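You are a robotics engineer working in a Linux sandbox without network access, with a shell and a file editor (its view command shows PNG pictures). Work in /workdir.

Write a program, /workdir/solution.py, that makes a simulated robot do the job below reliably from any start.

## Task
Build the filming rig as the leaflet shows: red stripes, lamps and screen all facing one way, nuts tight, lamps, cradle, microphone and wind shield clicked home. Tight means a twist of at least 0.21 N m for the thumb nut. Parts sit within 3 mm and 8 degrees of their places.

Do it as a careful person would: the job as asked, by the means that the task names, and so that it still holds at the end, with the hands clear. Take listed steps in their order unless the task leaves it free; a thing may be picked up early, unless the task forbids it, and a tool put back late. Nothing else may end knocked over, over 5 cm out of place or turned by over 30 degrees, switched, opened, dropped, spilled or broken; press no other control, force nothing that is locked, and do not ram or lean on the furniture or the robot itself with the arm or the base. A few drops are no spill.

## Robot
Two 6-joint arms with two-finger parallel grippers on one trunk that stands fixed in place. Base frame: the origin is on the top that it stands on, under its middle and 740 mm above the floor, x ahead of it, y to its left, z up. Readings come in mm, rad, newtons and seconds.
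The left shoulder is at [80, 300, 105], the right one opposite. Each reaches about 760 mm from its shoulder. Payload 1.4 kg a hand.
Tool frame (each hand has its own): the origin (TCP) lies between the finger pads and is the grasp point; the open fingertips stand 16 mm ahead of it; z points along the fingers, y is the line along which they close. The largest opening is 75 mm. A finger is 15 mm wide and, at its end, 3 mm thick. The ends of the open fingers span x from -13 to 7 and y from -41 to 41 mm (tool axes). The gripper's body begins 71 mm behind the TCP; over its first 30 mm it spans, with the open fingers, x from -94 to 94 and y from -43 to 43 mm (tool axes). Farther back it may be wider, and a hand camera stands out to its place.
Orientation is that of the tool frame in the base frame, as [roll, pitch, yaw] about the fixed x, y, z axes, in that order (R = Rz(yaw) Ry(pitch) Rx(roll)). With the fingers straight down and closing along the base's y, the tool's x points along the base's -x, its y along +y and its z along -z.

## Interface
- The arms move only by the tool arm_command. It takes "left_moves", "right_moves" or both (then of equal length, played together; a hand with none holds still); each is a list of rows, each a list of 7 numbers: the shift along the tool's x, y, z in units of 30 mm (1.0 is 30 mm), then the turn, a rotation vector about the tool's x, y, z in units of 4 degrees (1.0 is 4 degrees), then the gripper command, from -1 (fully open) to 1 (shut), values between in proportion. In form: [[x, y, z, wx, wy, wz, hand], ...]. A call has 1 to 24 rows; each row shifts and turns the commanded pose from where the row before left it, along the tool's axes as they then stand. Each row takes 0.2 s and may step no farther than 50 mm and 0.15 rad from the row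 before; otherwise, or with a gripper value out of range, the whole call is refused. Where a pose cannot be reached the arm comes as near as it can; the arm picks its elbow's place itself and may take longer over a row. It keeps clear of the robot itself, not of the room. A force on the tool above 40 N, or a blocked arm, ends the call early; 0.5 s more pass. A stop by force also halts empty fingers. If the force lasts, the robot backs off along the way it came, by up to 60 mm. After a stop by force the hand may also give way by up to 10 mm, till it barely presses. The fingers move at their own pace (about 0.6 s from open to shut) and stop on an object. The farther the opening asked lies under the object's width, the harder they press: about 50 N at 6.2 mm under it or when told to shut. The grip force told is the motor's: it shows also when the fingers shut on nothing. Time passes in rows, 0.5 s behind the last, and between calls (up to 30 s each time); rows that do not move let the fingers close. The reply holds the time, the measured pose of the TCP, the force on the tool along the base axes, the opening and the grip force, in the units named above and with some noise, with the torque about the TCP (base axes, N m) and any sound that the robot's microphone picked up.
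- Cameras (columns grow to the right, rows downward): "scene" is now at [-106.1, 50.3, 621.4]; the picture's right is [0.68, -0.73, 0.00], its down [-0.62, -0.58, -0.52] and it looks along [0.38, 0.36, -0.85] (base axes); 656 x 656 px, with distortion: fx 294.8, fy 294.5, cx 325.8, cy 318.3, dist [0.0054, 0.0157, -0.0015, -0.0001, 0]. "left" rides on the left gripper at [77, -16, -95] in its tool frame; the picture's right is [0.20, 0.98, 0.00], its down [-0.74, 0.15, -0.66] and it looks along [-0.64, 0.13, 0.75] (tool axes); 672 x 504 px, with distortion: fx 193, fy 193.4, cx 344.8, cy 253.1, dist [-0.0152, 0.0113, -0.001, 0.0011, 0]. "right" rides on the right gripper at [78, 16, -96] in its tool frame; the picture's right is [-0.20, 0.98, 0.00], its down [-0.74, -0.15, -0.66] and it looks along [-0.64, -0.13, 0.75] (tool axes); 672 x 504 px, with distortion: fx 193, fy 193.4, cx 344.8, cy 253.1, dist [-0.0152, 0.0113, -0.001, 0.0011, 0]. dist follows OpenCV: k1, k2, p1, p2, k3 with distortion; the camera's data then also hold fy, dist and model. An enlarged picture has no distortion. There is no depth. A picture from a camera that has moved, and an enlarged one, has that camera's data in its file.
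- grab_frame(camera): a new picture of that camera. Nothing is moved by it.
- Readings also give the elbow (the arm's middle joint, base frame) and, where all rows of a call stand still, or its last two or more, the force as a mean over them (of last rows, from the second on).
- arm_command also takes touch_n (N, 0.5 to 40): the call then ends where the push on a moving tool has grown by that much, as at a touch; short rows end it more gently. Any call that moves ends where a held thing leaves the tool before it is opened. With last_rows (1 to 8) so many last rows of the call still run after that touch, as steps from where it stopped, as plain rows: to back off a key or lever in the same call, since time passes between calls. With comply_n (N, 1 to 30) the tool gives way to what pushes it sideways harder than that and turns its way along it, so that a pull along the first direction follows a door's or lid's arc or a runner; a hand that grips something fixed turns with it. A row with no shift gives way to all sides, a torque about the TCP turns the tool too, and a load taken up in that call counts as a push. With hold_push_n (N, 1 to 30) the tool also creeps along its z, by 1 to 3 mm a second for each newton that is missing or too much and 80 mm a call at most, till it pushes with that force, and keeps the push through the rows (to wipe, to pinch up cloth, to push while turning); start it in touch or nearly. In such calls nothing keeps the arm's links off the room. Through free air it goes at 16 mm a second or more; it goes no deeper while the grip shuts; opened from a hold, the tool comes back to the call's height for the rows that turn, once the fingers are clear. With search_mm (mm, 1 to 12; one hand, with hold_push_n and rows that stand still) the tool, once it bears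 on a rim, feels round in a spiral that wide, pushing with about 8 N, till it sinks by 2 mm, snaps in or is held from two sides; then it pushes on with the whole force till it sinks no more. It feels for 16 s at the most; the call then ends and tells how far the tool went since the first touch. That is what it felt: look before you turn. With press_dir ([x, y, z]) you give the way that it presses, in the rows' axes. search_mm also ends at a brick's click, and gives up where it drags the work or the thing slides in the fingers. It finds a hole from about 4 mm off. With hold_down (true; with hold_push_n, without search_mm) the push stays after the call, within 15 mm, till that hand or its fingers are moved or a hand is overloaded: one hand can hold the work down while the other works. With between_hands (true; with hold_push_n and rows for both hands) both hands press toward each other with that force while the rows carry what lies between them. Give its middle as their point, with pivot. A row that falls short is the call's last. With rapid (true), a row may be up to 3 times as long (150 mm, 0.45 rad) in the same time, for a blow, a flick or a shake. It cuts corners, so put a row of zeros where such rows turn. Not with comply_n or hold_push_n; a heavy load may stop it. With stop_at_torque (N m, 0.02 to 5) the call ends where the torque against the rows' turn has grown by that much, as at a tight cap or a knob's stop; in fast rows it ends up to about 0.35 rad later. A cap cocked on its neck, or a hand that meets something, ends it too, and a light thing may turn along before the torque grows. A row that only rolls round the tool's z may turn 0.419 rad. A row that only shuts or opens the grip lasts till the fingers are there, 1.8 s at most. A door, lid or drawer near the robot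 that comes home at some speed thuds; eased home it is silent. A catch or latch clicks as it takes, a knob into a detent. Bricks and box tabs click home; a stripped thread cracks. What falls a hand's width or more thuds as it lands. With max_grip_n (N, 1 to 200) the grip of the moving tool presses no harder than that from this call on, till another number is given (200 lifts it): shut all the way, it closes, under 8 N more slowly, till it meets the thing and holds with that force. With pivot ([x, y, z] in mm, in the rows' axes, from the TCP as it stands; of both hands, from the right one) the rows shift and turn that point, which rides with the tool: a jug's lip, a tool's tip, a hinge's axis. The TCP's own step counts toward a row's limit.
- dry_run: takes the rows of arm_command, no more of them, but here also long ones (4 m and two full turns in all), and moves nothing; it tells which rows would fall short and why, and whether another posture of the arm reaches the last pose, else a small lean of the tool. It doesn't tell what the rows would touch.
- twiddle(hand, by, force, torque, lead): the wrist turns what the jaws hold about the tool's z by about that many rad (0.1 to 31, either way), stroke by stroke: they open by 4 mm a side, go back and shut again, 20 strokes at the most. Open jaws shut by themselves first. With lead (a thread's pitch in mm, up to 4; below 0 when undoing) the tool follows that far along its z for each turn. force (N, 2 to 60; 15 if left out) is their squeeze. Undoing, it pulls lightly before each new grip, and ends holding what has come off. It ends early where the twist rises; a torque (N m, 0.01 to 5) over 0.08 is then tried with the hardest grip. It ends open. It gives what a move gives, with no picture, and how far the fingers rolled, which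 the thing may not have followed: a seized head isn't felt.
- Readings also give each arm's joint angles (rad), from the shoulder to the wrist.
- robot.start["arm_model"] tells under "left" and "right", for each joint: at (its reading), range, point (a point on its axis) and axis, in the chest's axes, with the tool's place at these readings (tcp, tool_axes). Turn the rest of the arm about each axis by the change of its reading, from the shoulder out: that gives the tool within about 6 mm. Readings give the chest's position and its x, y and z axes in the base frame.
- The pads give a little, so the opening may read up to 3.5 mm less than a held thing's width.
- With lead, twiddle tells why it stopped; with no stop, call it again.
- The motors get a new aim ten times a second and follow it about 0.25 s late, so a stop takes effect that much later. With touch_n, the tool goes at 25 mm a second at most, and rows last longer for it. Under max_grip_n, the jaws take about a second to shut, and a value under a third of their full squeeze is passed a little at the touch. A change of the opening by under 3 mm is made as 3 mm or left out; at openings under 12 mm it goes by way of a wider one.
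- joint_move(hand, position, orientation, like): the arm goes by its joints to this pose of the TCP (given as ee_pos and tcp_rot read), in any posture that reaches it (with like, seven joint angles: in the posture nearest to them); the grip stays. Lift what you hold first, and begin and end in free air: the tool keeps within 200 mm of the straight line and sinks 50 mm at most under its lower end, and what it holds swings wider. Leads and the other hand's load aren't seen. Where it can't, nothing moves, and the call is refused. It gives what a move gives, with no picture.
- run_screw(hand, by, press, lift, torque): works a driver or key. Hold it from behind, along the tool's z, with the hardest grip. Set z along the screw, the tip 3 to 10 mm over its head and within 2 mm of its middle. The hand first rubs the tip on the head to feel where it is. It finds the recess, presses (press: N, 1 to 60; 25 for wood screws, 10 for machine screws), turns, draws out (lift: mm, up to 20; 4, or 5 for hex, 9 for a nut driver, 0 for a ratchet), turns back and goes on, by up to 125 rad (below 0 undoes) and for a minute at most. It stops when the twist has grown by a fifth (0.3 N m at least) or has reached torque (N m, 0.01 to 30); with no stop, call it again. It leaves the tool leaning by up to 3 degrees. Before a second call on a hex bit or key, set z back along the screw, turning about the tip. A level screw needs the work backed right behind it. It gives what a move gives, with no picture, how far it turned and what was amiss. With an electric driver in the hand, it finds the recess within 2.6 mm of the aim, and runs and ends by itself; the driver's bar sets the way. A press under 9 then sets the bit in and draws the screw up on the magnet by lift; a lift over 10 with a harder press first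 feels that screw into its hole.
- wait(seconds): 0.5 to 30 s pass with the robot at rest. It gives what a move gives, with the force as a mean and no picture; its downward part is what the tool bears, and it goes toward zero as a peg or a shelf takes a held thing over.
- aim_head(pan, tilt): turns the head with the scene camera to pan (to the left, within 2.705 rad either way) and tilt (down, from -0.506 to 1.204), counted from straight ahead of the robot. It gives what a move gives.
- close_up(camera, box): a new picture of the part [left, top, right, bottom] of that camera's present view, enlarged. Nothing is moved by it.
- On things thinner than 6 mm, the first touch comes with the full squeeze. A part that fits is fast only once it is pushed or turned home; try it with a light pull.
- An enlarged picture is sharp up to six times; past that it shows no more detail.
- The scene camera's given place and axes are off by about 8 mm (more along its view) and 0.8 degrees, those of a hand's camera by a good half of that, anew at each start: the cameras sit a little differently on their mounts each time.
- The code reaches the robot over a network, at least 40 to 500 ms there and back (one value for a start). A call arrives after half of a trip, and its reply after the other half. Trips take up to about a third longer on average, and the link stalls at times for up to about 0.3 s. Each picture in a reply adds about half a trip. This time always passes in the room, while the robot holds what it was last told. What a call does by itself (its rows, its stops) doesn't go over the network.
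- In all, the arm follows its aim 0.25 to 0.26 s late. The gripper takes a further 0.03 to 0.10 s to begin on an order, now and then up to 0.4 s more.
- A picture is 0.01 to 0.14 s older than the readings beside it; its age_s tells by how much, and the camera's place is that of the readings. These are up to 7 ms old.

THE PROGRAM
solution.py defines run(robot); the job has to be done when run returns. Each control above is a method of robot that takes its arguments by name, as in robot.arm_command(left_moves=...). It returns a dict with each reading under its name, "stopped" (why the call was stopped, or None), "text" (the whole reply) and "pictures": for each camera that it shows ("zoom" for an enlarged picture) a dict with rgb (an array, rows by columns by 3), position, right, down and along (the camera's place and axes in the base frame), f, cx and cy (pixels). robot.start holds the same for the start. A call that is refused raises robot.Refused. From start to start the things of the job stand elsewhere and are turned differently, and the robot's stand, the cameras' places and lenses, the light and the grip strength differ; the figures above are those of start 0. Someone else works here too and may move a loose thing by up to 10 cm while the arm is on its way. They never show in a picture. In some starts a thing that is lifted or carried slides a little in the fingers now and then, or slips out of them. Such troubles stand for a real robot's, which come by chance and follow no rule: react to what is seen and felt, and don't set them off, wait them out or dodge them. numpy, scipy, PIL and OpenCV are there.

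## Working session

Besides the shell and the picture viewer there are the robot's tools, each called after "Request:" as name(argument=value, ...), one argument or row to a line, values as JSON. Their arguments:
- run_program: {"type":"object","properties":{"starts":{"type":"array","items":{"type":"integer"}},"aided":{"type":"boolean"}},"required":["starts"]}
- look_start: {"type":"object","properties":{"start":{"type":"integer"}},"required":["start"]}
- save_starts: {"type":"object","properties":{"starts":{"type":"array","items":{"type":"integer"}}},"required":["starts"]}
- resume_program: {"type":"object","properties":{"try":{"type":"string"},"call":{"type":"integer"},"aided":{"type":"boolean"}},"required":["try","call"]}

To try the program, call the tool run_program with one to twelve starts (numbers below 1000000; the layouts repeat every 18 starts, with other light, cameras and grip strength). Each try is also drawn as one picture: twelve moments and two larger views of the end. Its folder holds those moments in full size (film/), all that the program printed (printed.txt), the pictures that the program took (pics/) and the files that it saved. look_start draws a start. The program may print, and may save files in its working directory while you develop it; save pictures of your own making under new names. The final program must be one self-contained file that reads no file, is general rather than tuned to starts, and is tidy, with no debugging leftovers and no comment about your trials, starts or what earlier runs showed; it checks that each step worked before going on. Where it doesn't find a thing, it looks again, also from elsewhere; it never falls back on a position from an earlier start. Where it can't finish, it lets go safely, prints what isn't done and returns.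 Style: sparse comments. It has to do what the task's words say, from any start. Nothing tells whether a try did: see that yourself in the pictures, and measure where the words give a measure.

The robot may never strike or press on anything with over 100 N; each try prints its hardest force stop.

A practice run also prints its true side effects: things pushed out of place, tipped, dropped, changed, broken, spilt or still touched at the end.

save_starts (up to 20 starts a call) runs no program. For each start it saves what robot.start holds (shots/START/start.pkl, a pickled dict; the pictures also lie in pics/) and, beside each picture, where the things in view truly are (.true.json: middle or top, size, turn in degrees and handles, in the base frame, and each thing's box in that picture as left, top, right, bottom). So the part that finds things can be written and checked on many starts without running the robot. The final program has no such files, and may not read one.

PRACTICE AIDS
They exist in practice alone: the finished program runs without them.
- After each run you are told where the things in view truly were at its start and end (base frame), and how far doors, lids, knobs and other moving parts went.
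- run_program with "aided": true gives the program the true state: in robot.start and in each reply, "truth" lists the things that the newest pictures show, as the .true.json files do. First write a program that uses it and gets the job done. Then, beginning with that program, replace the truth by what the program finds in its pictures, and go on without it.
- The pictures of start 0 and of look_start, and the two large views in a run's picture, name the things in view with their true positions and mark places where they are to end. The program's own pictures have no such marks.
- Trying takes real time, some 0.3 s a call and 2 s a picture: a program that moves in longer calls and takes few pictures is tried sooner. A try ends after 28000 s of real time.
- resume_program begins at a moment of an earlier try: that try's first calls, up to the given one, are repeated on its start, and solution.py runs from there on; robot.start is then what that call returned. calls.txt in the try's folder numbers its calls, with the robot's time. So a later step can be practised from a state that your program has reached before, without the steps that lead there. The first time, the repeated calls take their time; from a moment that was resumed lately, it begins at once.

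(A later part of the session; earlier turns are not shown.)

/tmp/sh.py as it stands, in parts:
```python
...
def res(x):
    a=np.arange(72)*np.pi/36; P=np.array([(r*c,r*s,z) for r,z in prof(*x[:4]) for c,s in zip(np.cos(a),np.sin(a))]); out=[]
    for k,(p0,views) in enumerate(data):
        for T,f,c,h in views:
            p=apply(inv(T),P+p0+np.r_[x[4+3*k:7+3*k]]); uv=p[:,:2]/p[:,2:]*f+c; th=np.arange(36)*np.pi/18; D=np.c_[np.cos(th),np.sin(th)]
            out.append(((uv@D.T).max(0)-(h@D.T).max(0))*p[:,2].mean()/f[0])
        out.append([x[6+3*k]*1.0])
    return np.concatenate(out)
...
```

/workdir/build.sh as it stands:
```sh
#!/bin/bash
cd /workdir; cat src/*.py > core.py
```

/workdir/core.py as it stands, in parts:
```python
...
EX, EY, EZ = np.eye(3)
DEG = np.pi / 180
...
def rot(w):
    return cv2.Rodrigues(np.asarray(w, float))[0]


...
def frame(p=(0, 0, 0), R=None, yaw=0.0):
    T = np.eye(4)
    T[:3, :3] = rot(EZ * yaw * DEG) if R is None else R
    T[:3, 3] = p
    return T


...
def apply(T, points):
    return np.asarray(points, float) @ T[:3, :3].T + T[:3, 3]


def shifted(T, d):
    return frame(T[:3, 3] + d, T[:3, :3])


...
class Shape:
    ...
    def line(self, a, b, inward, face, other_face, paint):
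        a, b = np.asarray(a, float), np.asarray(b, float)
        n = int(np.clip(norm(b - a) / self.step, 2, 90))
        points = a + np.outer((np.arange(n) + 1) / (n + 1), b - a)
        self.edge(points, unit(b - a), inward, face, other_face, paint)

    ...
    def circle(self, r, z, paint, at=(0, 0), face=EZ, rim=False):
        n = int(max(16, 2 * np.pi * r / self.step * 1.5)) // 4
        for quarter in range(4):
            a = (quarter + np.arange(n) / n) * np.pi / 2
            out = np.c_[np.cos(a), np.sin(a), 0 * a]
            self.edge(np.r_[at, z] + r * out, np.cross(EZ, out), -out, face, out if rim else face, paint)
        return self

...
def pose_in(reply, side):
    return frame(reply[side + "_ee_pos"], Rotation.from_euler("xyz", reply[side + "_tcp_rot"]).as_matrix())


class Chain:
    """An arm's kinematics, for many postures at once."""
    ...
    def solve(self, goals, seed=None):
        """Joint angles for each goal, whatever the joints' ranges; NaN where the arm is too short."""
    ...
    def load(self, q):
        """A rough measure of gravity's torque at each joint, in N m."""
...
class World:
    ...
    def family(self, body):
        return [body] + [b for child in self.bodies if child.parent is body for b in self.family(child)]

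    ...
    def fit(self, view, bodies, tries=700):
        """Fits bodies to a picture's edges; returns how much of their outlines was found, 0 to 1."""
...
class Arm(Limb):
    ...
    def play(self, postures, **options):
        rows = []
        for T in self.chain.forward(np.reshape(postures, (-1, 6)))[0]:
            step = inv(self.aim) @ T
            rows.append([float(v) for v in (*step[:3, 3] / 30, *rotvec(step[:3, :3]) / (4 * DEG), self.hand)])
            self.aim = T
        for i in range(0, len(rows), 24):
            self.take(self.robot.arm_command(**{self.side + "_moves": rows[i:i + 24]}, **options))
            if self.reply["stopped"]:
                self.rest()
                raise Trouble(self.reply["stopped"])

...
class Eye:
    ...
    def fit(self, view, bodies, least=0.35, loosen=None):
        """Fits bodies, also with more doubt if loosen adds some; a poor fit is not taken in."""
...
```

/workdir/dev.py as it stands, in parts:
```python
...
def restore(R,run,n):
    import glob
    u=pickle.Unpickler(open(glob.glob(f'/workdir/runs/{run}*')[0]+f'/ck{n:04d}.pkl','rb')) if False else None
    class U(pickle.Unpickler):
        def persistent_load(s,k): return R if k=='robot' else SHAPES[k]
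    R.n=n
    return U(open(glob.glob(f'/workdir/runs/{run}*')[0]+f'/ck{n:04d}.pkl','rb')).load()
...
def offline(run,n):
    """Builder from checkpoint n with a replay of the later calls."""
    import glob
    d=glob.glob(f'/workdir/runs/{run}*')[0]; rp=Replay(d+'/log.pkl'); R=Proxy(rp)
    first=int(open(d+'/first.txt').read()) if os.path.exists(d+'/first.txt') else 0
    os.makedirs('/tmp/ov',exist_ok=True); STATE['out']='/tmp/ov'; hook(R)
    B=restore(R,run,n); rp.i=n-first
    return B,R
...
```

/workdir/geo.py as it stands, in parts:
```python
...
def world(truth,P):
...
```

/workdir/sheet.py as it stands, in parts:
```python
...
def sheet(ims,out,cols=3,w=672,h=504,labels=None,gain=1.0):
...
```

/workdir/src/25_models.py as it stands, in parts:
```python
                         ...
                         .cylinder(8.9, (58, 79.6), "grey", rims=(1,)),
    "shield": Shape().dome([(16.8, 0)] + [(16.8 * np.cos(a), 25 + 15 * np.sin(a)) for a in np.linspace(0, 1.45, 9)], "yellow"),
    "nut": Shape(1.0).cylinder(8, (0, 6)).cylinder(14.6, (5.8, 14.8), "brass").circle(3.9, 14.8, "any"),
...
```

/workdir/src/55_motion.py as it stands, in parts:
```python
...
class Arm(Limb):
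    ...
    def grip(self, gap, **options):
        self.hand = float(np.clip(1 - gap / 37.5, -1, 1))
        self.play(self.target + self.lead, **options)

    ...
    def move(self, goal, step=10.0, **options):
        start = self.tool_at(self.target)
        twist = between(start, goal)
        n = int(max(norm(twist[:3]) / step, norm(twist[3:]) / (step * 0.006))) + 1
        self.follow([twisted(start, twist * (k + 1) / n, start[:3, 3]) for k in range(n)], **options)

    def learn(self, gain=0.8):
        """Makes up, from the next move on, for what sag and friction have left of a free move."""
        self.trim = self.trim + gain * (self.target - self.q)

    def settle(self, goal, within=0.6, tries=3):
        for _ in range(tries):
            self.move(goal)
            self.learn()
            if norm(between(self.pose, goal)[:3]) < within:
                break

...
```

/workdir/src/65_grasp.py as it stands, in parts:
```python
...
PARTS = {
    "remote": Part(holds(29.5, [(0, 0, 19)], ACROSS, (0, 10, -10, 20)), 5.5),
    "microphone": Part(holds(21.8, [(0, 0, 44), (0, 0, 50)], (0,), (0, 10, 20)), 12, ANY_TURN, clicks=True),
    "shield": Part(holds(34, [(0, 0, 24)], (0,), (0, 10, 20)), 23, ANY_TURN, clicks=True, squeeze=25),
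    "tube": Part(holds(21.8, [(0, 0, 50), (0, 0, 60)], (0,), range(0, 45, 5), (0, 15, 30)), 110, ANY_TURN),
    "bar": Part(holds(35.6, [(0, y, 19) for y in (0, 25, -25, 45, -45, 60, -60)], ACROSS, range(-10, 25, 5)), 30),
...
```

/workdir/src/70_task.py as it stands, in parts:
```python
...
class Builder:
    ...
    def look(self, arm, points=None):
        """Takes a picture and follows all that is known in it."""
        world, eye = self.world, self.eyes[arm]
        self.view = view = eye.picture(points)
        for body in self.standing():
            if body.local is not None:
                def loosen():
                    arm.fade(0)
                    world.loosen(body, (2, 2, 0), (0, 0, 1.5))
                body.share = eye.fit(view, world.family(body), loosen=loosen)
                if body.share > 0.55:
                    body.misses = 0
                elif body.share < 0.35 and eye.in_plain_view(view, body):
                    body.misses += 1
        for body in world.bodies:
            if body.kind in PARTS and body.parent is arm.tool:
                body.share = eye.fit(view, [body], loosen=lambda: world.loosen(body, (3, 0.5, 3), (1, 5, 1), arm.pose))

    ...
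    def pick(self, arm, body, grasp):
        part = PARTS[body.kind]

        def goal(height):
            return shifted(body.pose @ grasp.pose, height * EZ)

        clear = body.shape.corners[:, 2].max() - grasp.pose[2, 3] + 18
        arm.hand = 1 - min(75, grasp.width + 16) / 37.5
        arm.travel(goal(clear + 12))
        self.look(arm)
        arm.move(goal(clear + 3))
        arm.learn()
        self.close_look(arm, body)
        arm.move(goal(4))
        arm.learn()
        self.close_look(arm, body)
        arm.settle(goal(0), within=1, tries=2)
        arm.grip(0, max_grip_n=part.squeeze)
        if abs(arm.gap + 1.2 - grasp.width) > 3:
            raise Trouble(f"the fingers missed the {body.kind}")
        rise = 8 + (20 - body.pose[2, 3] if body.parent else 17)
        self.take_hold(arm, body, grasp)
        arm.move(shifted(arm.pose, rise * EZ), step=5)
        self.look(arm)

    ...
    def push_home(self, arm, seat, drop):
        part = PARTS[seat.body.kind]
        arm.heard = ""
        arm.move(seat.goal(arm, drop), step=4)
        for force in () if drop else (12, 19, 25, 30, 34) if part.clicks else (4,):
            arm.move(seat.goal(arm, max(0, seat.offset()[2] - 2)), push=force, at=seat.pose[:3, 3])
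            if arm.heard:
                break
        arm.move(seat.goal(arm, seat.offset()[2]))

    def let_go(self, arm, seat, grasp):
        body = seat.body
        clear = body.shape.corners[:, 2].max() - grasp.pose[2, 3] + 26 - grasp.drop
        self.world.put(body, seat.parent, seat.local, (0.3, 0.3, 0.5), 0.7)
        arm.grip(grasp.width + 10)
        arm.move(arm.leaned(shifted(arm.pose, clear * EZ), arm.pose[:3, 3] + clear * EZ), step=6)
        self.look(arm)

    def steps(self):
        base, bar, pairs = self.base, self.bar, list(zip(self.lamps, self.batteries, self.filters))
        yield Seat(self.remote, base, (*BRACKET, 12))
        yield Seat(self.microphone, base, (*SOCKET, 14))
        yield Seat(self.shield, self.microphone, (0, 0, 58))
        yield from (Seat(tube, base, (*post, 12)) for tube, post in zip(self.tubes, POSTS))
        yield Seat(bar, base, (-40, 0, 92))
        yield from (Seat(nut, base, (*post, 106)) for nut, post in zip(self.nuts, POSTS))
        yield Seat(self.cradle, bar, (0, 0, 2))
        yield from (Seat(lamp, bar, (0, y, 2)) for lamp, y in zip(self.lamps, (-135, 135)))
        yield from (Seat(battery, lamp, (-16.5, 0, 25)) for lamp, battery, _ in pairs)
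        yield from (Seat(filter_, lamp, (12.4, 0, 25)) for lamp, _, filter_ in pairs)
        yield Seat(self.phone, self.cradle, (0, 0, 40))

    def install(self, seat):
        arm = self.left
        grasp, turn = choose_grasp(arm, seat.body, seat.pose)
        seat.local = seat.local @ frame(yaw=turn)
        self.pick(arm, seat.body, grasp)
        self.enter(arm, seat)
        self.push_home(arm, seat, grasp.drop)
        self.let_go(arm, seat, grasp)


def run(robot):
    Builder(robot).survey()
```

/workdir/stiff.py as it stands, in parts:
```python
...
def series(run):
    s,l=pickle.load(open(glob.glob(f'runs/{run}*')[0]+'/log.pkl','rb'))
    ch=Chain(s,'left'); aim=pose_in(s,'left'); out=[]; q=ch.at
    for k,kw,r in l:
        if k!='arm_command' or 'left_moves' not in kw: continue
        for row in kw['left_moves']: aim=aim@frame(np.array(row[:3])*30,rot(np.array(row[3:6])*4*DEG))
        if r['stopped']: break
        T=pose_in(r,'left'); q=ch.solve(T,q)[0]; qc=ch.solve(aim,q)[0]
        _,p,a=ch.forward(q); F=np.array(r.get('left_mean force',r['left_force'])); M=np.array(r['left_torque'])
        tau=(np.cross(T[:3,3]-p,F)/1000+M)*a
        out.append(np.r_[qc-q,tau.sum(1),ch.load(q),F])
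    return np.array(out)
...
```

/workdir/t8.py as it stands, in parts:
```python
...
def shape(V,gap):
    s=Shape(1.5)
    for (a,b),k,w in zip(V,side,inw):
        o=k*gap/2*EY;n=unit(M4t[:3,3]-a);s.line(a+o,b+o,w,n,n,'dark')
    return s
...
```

View /workdir/pics/sheet.png

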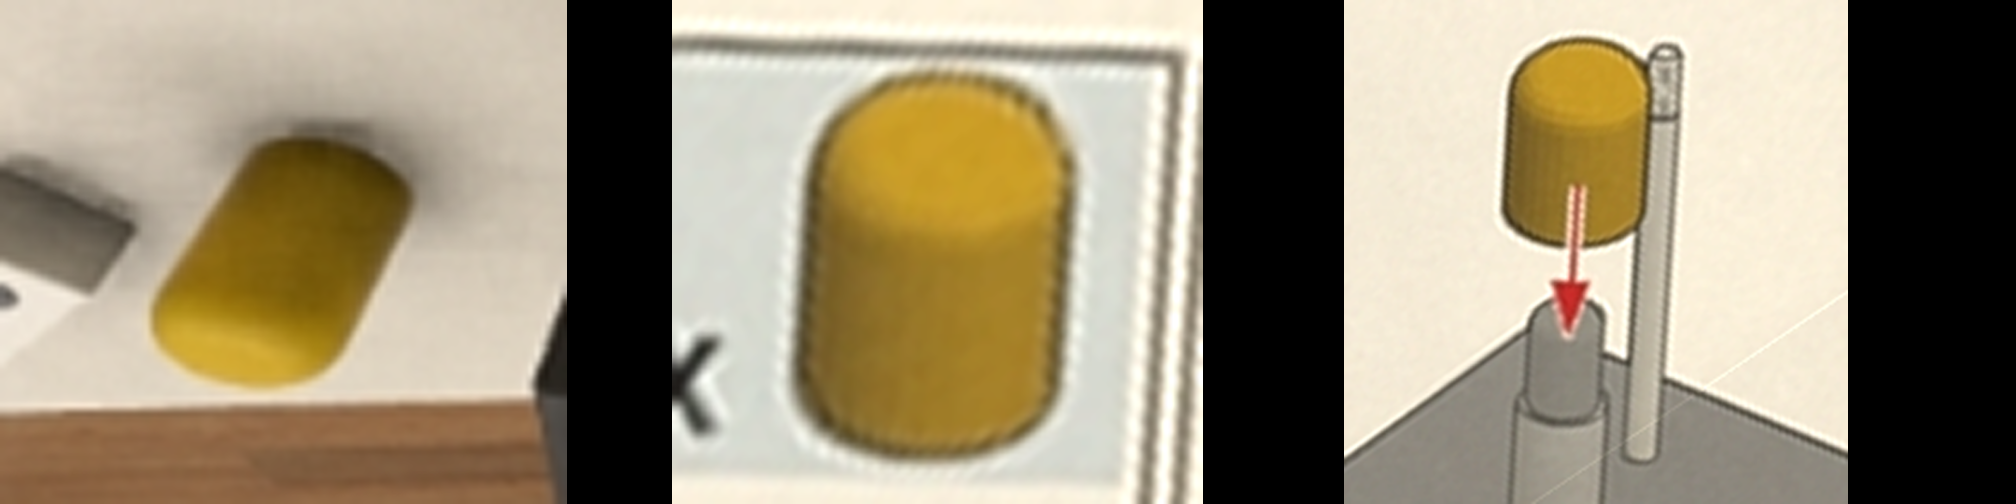

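```bash
cd /workdir && cat >> /tmp/sh.py <<'E'
pickle.dump(data,open('/tmp/sh.pkl','wb'))
data=[(p0,[v]) for p0,vs in data for v in vs]
def res2(y): return res(np.r_[17,40,y])
r=least_squares(res2,[6,2]+[0]*3*len(data),loss='soft_l1',f_scale=.3);print(r.x,r.fun.std(), r.fun[:-1].reshape(-1)[37:74].round(1))
def res3(y): return res(np.r_[17,y])
r=least_squares(res3,[40,6,2]+[0]*3*len(data),loss='soft_l1',f_scale=.3);print(r.x,r.fun.std())
r=least_squares(res,[17,40,6,2]+[0]*3*len(data),loss='soft_l1',f_scale=.3);print(r.x,r.fun.std())
E
python3 /tmp/sh.py
```

```text
[] []
[16.49 41.08  5.5   4.21 -5.08  5.18 -0.6  -6.01  3.51  0.12 -5.03  4.68  0.16] 0.4254180389585862
[ 8.5   0.01 -3.9   3.64 -0.13 -3.17  4.93 -0.17 -3.07  4.85 -0.13 -4.21  3.5   0.31 -4.01  3.46 -0.24 -3.91  4.1   0.23 -2.54  4.03 -0.06] 0.19633015477367063 [ 0.1  0.1  0.1  0.1  0.1  0.  -0.  -0.   0.   0.1 -0.  -0.  -0.  -0.   0.   0.   0.  -0.  -0.   0.1  0.3  0.2  0.2  0.3  0.1 -0.1 -0.3 -0.3 -0.1  0.   0.   0.   0.1  0.1  0.2 -0.  -0.2]
[39.32  7.57  0.   -3.89  3.64 -0.13 -3.16  4.93 -0.16 -3.07  4.85 -0.06 -4.2   3.5   0.29 -3.99  3.46 -0.25 -3.91  4.1   0.22 -2.53  4.03 -0.06] 0.19507515551015342
[16.61 40.87  6.4   3.08 -5.3   4.05 -0.05 -4.62  5.35 -0.13 -4.55  5.27 -0.53 -5.67  3.51  0.56 -5.45  3.48 -0.11 -5.24  4.55  0.36 -3.93  4.49 -0.02] 0.18812393691881435
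```

```bash
cd /workdir && cat > /tmp/fr.py <<'E'
import sys;sys.path.insert(0,'/workdir')
from dev import *
import glob
import matplotlib; matplotlib.use('Agg'); import matplotlib.pyplot as plt
fig,ax=plt.subplots(3,6,figsize=(20,10))
for r_,run in enumerate(('014_start0','014_start2','012_start0')):
    s,l=pickle.load(open(glob.glob(f'/workdir/runs/{run}*')[0]+'/log.pkl','rb'))
    ch=Chain(s,'left'); aim=pose_in(s,'left'); q=ch.at; out=[]
    for k,kw,r in l:
        if k!='arm_command': continue
        for row in kw['left_moves']: aim=aim@frame(np.array(row[:3])*30,rot(np.array(row[3:6])*4*DEG))
        q0=q; q=ch.solve(pose_in(r,'left'),q)[0]; qc=ch.solve(aim,q)[0]
        if abs(r['left_force'][2])<3 and np.abs(qc-q0).max()<6*DEG: out.append(np.r_[qc-q0,qc-q,r['left_grasp_force']>5]/DEG)
    D=np.array(out)
    for j in range(6):
        a=ax[r_,j]; a.scatter(D[:,j],D[:,6+j],c=D[:,12],s=14,cmap='coolwarm'); a.plot([-1,1],[-1,1],'k',lw=.4); a.set_xlim(-3,3); a.set_ylim(-1.2,1.2); a.grid(); a.set_title(f'{run} J{j+1}')
plt.tight_layout(); plt.savefig('/workdir/pics/sheet.png',dpi=90)
E
python3 /tmp/fr.py
```

```text
Traceback (most recent call last):
  File "/tmp/fr.py", line 4, in <module>
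    import matplotlib; matplotlib.use('Agg'); import matplotlib.pyplot as plt
    ^^^^^^^^^^^^^^^^^
ModuleNotFoundError: No module named 'matplotlib'
```

View /workdir/pics/sheet.png

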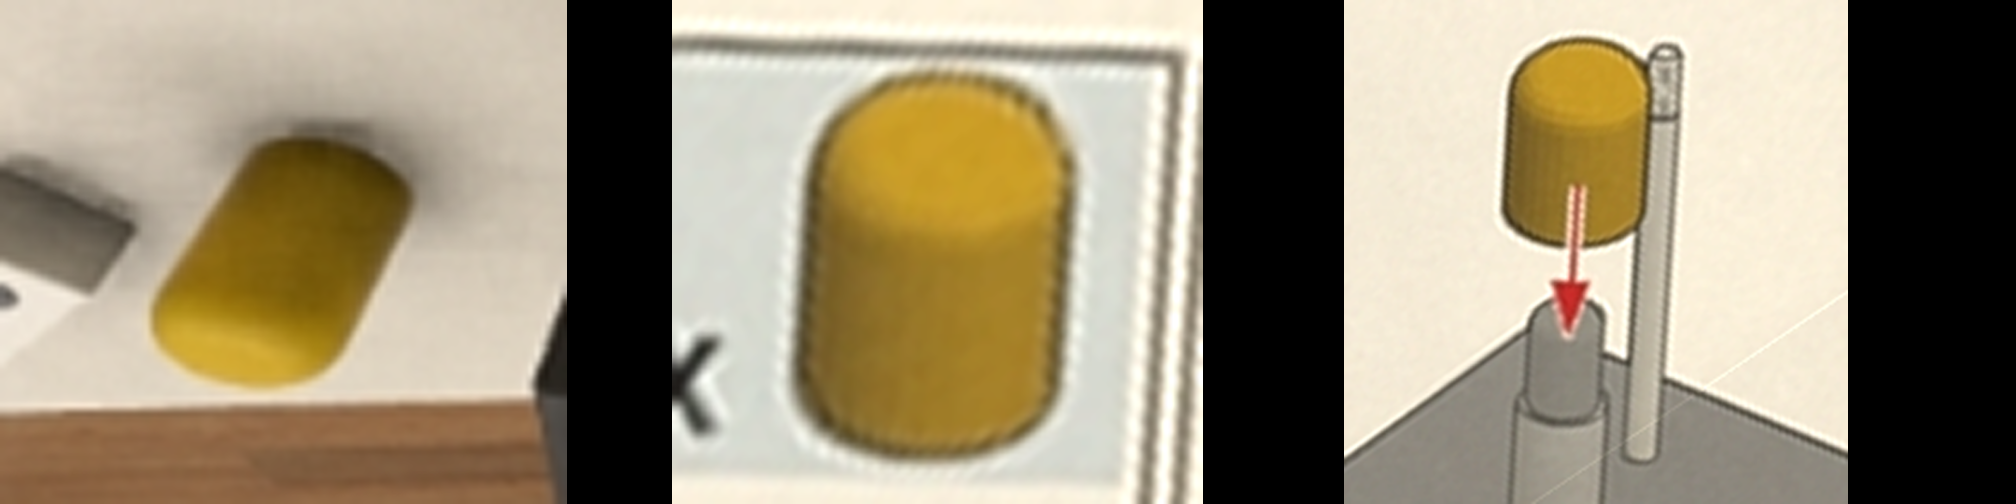

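```bash
cd /workdir && python3 - <<'E'
s=open('/tmp/fr.py').read()
s=s.replace("import matplotlib; matplotlib.use('Agg'); import matplotlib.pyplot as plt\nfig,ax=plt.subplots(3,6,figsize=(20,10))","im=np.full((3*260,6*300,3),255,'u1')")
a=s.index("        a=ax[r_,j]")
s=s[:a]+'''        P=lambda x,y:(int(300*j+150+np.clip(x,-2.9,2.9)*50),int(260*r_+130-np.clip(y,-1.2,1.2)*100))
        for y in (-1,-.5,0,.5,1): cv2.line(im,P(-3,y),P(3,y),(210,210,210))
        cv2.line(im,P(0,-2),P(0,2),(210,210,210)); cv2.line(im,P(-1,-1),P(1,1),(150,150,150))
        for d in D: cv2.circle(im,P(d[j],d[6+j]),3,(0,0,255) if d[12] else (255,0,0),-1)
cv2.imwrite('/workdir/pics/sheet.png',im)
'''
open('/tmp/fr.py','w').write(s)
E
python3 /tmp/fr.py
```

```text
(no output)
```

View /workdir/pics/sheet.png

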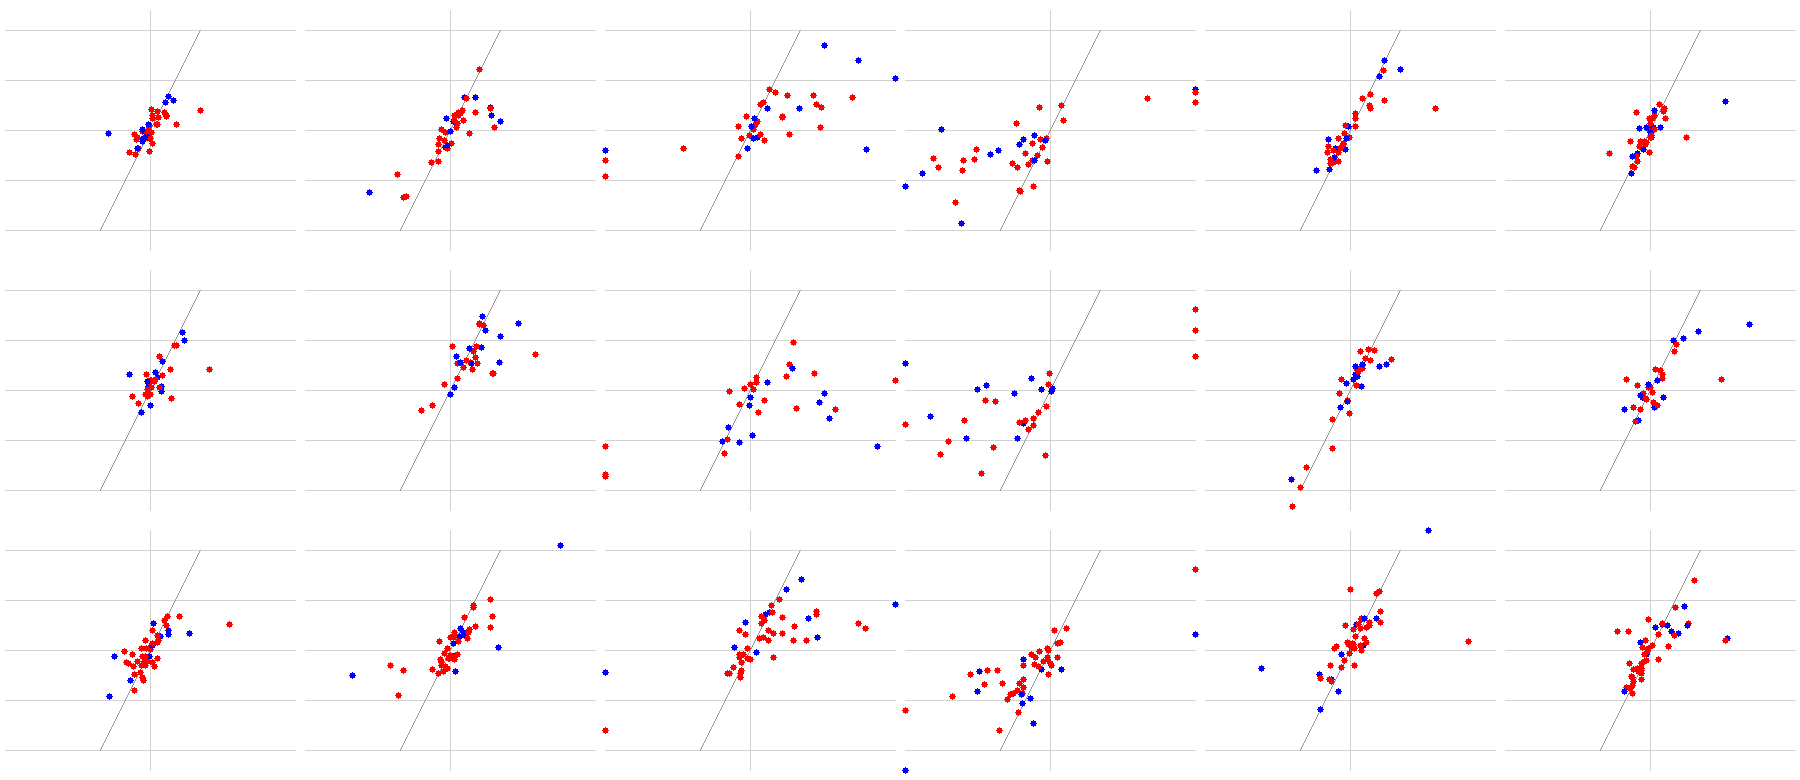

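```bash
cd /workdir && python3 - <<'E'
p='src/25_models.py'; s=open(p).read()
s=s.replace('[(16.8, 0)] + [(16.8 * np.cos(a), 25 + 15 * np.sin(a)) for a in np.linspace(0, 1.45, 9)]','[(16.8, 0.2)] + [(8.9 + 8 * np.cos(a), 31.7 + 8 * np.sin(a)) for a in np.linspace(0, 1.57, 7)]')
open(p,'w').write(s)
p='src/65_grasp.py'; s=open(p).read()
s=s.replace('clicks=True, squeeze=25)','clicks=True, squeeze=6)')
open(p,'w').write(s)
p='src/70_task.py'; s=open(p).read()
s=s.replace('''                body.share = eye.fit(view, world.family(body), loosen=loosen)
''','''                if body.kind in PARTS:
                    world.loosen(body, (0.6, 0.6, 0), 0)
                body.share = eye.fit(view, world.family(body), loosen=loosen)
''')
s=s.replace("if abs(arm.gap + 1.2 - grasp.width) > 3:","if not -(4.5 if part.squeeze > 50 else 12) < arm.gap - grasp.width < 2:")
s=s.replace("rise = 8 + (20 - body.pose[2, 3] if body.parent else 17)","rise = 18 + (20 - body.pose[2, 3] if body.parent else 10)")
s=s.replace("        arm.move(shifted(arm.pose, rise * EZ), step=5)","        arm.trim = np.zeros(6)\n        arm.move(shifted(arm.pose, rise * EZ), step=5)")
s=s.replace("for force in () if drop else (12, 19, 25, 30, 34) if part.clicks else (4,):","for force in () if drop else (12, 19, 25, 30, 34) if part.clicks and part.squeeze > 50 else (4,):")
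s=s.replace('''    def steps(self):''','''    def press_on(self, arm, seat, grasp, forces):
        """Presses on top of a part with the shut fingers, harder each time, till it clicks."""
        top = seat.body.shape.corners[:, 2].max()
        arm.grip(8)
        tips = apply(grasp.pose, 16 * EZ)
        pose = seat.pose @ shifted(grasp.pose, top * EZ - tips)
        arm.settle(shifted(pose, 10 * EZ), within=1.5)
        arm.move(shifted(pose, 0 * EZ), step=3)
        arm.heard = ""
        for force in forces:
            arm.move(pose, push=force, at=apply(pose, 16 * EZ))
            if arm.heard:
                break
        arm.move(shifted(pose, 15 * EZ))

    def steps(self):''')
s=s.replace('''        self.let_go(arm, seat, grasp)
''','''        self.let_go(arm, seat, grasp)
        if PARTS[seat.body.kind].clicks and not arm.heard:
            self.press_on(arm, seat, grasp, (8, 13, 19, 25, 31))
            self.look(arm)
''')
open(p,'w').write(s)
p='src/55_motion.py'; s=open(p).read()
s=s.replace("gain=0.8","gain=0.7")
open(p,'w').write(s)
E
./build.sh
```

```text
(no output)
```

Request:
run_program(
  starts=[0,2,4],
  aided=true,
)

```text
start 0: the program ran to its end; ended at 624 s after 396 calls; force stops 0; side effects: none; picture: runs/015_start0/film.png
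truly, at the start (base frame, mm): rig base middle [240.0, 400.0, 61.0], turned 90.0 degrees; cross bar middle [395.0, 383.0, 7.0], turned 87.0 degrees; spacer tube middle [272.0, 727.0, 44.0], turned 98.0 degrees; battery pack middle [195.0, 55.0, 31.0], turned 82.0 degrees; warm filter middle [245.0, 48.0, 35.0], turned 82.0 degrees; spacer tube middle [263.0, 788.0, 44.0], turned 98.0 degrees; battery pack middle [209.0, 150.0, 31.0], turned 82.0 degrees; warm filter middle [258.0, 143.0, 35.0], turned 82.0 degrees; smartphone middle [158.0, 710.0, 40.0], turned 98.0 degrees; shutter remote middle [393.0, 79.0, 9.0], turned 61.0 degrees; thumb nut middle [447.0, 617.0, 8.0], turned 83.0 degrees; video lamp middle [132.0, 64.0, 44.0], turned 82.0 degrees; thumb nut middle [398.0, 697.0, 8.0], turned 105.0 degrees; video lamp middle [146.0, 159.0, 44.0], turned 82.0 degrees; phone cradle middle [213.0, 718.0, 45.0], turned 98.0 degrees; stick microphone middle [281.0, 665.0, 49.0], turned 98.0 degrees
truly, at the end (base frame, mm): rig base middle [240.0, 400.0, 61.0], turned 90.0 degrees; cross bar middle [200.0, 401.0, 99.0], turned 90.0 degrees; spacer tube middle [200.0, 326.0, 52.0], turned 75.0 degrees; battery pack middle [184.0, 266.0, 155.0], turned 90.0 degrees; warm filter middle [213.0, 266.0, 151.0], turned 90.0 degrees; battery pack middle [183.0, 536.0, 155.0], turned 90.0 degrees; warm filter middle [213.0, 536.0, 151.0], turned 90.0 degrees; smartphone middle [200.0, 400.0, 170.0], turned 90.0 degrees; shutter remote middle [270.0, 445.0, 21.0], turned 89.0 degrees; thumb nut middle [447.0, 617.0, 8.0], turned 83.0 degrees; video lamp middle [196.0, 266.0, 130.0], turned 90.0 degrees; thumb nut middle [398.0, 697.0, 8.0], turned 105.0 degrees; video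 lamp middle [196.0, 536.0, 130.0], turned 90.0 degrees; phone cradle middle [200.0, 401.0, 131.0], turned 90.0 degrees; wind shield middle [270.0, 350.0, 91.0], turned 90.0 degrees; phone holder middle [218.0, 719.0, 10.0], turned 98.0 degrees
real 1106.7146866321564 {'arm_command': array([277.  , 819.33]), 'grab_frame': array([ 63.  , 104.36]), 'close_up': array([56. , 82.4])}

start 2: the program ran to its end; ended at 69 s after 14 calls; force stops 0; side effects: none; picture: runs/015_start2/film.png
truly, at the start (base frame, mm): rig base middle [240.0, 300.0, 61.0], turned 90.0 degrees; cross bar middle [406.0, 304.0, 7.0], turned 95.0 degrees; spacer tube middle [263.0, 601.0, 44.0], turned 98.0 degrees; battery pack middle [195.0, -82.0, 31.0], turned 93.0 degrees; warm filter middle [245.0, -79.0, 35.0], turned 93.0 degrees; spacer tube middle [255.0, 662.0, 44.0], turned 98.0 degrees; battery pack middle [190.0, 14.0, 31.0], turned 93.0 degrees; warm filter middle [240.0, 17.0, 35.0], turned 93.0 degrees; smartphone middle [149.0, 585.0, 40.0], turned 98.0 degrees; shutter remote middle [408.0, 3.0, 9.0], turned 126.0 degrees; thumb nut middle [412.0, 511.0, 8.0], turned 68.0 degrees; video lamp middle [132.0, -85.0, 44.0], turned 93.0 degrees; thumb nut middle [393.0, 589.0, 8.0], turned 110.0 degrees; video lamp middle [126.0, 11.0, 44.0], turned 93.0 degrees; phone cradle middle [204.0, 593.0, 45.0], turned 98.0 degrees; stick microphone middle [272.0, 539.0, 49.0], turned 98.0 degrees
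truly, at the end (base frame, mm): rig base middle [240.0, 300.0, 61.0], turned 90.0 degrees; cross bar middle [406.0, 304.0, 7.0], turned 95.0 degrees; spacer tube middle [263.0, 601.0, 44.0], turned 98.0 degrees; battery pack middle [195.0, -82.0, 31.0], turned 93.0 degrees; warm filter middle [245.0, -79.0, 35.0], turned 93.0 degrees; spacer tube middle [255.0, 662.0, 44.0], turned 98.0 degrees; battery pack middle [190.0, 14.0, 31.0], turned 93.0 degrees; warm filter middle [240.0, 17.0, 35.0], turned 93.0 degrees; smartphone middle [149.0, 585.0, 40.0], turned 98.0 degrees; shutter remote middle [408.0, 3.0, 9.0], turned 126.0 degrees; thumb nut middle [412.0, 511.0, 8.0], turned 68.0 degrees; video lamp middle [132.0, -85.0, 44.0], turned 93.0 degrees; thumb nut middle [393.0, 589.0, 8.0], turned 110.0 degrees; video lamp middle [126.0, 11.0, 44.0], turned 93.0 degrees; phone cradle middle [204.0, 593.0, 45.0], turned 98.0 degrees; stick microphone middle [272.0, 539.0, 49.0], turned 98.0 degrees
Traceback (most recent call last):
  File "solution.py", line 13, in run
    B.install(seat); checkpoint(B,f'{i} {seat.body.kind} done')
    ~~~~~~~~~^^^^^^
  File "/workdir/core.py", line 1421, in install
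    grasp, turn = choose_grasp(arm, seat.body, seat.pose)
                  ~~~~~~~~~~~~^^^^^^^^^^^^^^^^^^^^^^^^^^^
  File "/workdir/core.py", line 1207, in choose_grasp
    raise Trouble(f"no way to hold the {body.kind}")
core.Trouble: no way to hold the remote

real 104.0955581665039 {'arm_command': array([ 8., 51.]), 'grab_frame': array([ 6.  , 11.04])}

start 4: the program ran to its end; ended at 144 s after 80 calls; force stops 0; side effects: none; picture: runs/015_start4/film.png
truly, at the start (base frame, mm): rig base middle [240.0, 350.0, 61.0], turned 90.0 degrees; cross bar middle [363.0, 356.0, 7.0], turned 93.0 degrees; spacer tube middle [238.0, 681.0, 44.0], turned 92.0 degrees; battery pack middle [205.0, -23.0, 31.0], turned 90.0 degrees; warm filter middle [255.0, -23.0, 35.0], turned 90.0 degrees; spacer tube middle [235.0, 743.0, 44.0], turned 92.0 degrees; battery pack middle [205.0, 73.0, 31.0], turned 90.0 degrees; warm filter middle [255.0, 73.0, 35.0], turned 90.0 degrees; smartphone middle [123.0, 677.0, 40.0], turned 92.0 degrees; shutter remote middle [437.0, 62.0, 9.0], turned 70.0 degrees; thumb nut middle [345.0, 557.0, 8.0], turned 108.0 degrees; video lamp middle [141.0, -22.0, 44.0], turned 90.0 degrees; thumb nut middle [363.0, 637.0, 8.0], turned 112.0 degrees; video lamp middle [141.0, 74.0, 44.0], turned 90.0 degrees; phone cradle middle [178.0, 679.0, 45.0], turned 92.0 degrees; stick microphone middle [240.0, 619.0, 49.0], turned 92.0 degrees
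truly, at the end (base frame, mm): rig base middle [240.0, 350.0, 61.0], turned 90.0 degrees; cross bar middle [363.0, 356.0, 7.0], turned 93.0 degrees; spacer tube middle [238.0, 681.0, 44.0], turned 92.0 degrees; battery pack middle [205.0, -23.0, 31.0], turned 90.0 degrees; warm filter middle [255.0, -23.0, 35.0], turned 90.0 degrees; spacer tube middle [235.0, 743.0, 44.0], turned 92.0 degrees; battery pack middle [205.0, 73.0, 31.0], turned 90.0 degrees; warm filter middle [255.0, 73.0, 35.0], turned 90.0 degrees; smartphone middle [123.0, 677.0, 40.0], turned 92.0 degrees; thumb nut middle [345.0, 557.0, 8.0], turned 108.0 degrees; video lamp middle [141.0, -22.0, 44.0], turned 90.0 degrees; thumb nut middle [363.0, 637.0, 8.0], turned 112.0 degrees; video lamp middle [141.0, 74.0, 44.0], turned 90.0 degrees; phone cradle middle [178.0, 679.0, 45.0], turned 92.0 degrees; stick microphone middle [270.0, 300.0, 55.0], turned 105.0 degrees; wind shield middle [317.0, 68.0, 20.0], turned 76.0 degrees
Traceback (most recent call last):
  File "solution.py", line 13, in run
    B.install(seat); checkpoint(B,f'{i} {seat.body.kind} done')
    ~~~~~~~~~^^^^^^
  File "/workdir/core.py", line 1423, in install
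    self.pick(arm, seat.body, grasp)
    ~~~~~~~~~^^^^^^^^^^^^^^^^^^^^^^^
  File "/workdir/core.py", line 1327, in pick
    raise Trouble(f"the fingers missed the {body.kind}")
core.Trouble: the fingers missed the shield

real 210.0726776123047 {'arm_command': array([ 55. , 137.9]), 'grab_frame': array([15.  , 24.28]), 'close_up': array([10.  , 12.47])}
```

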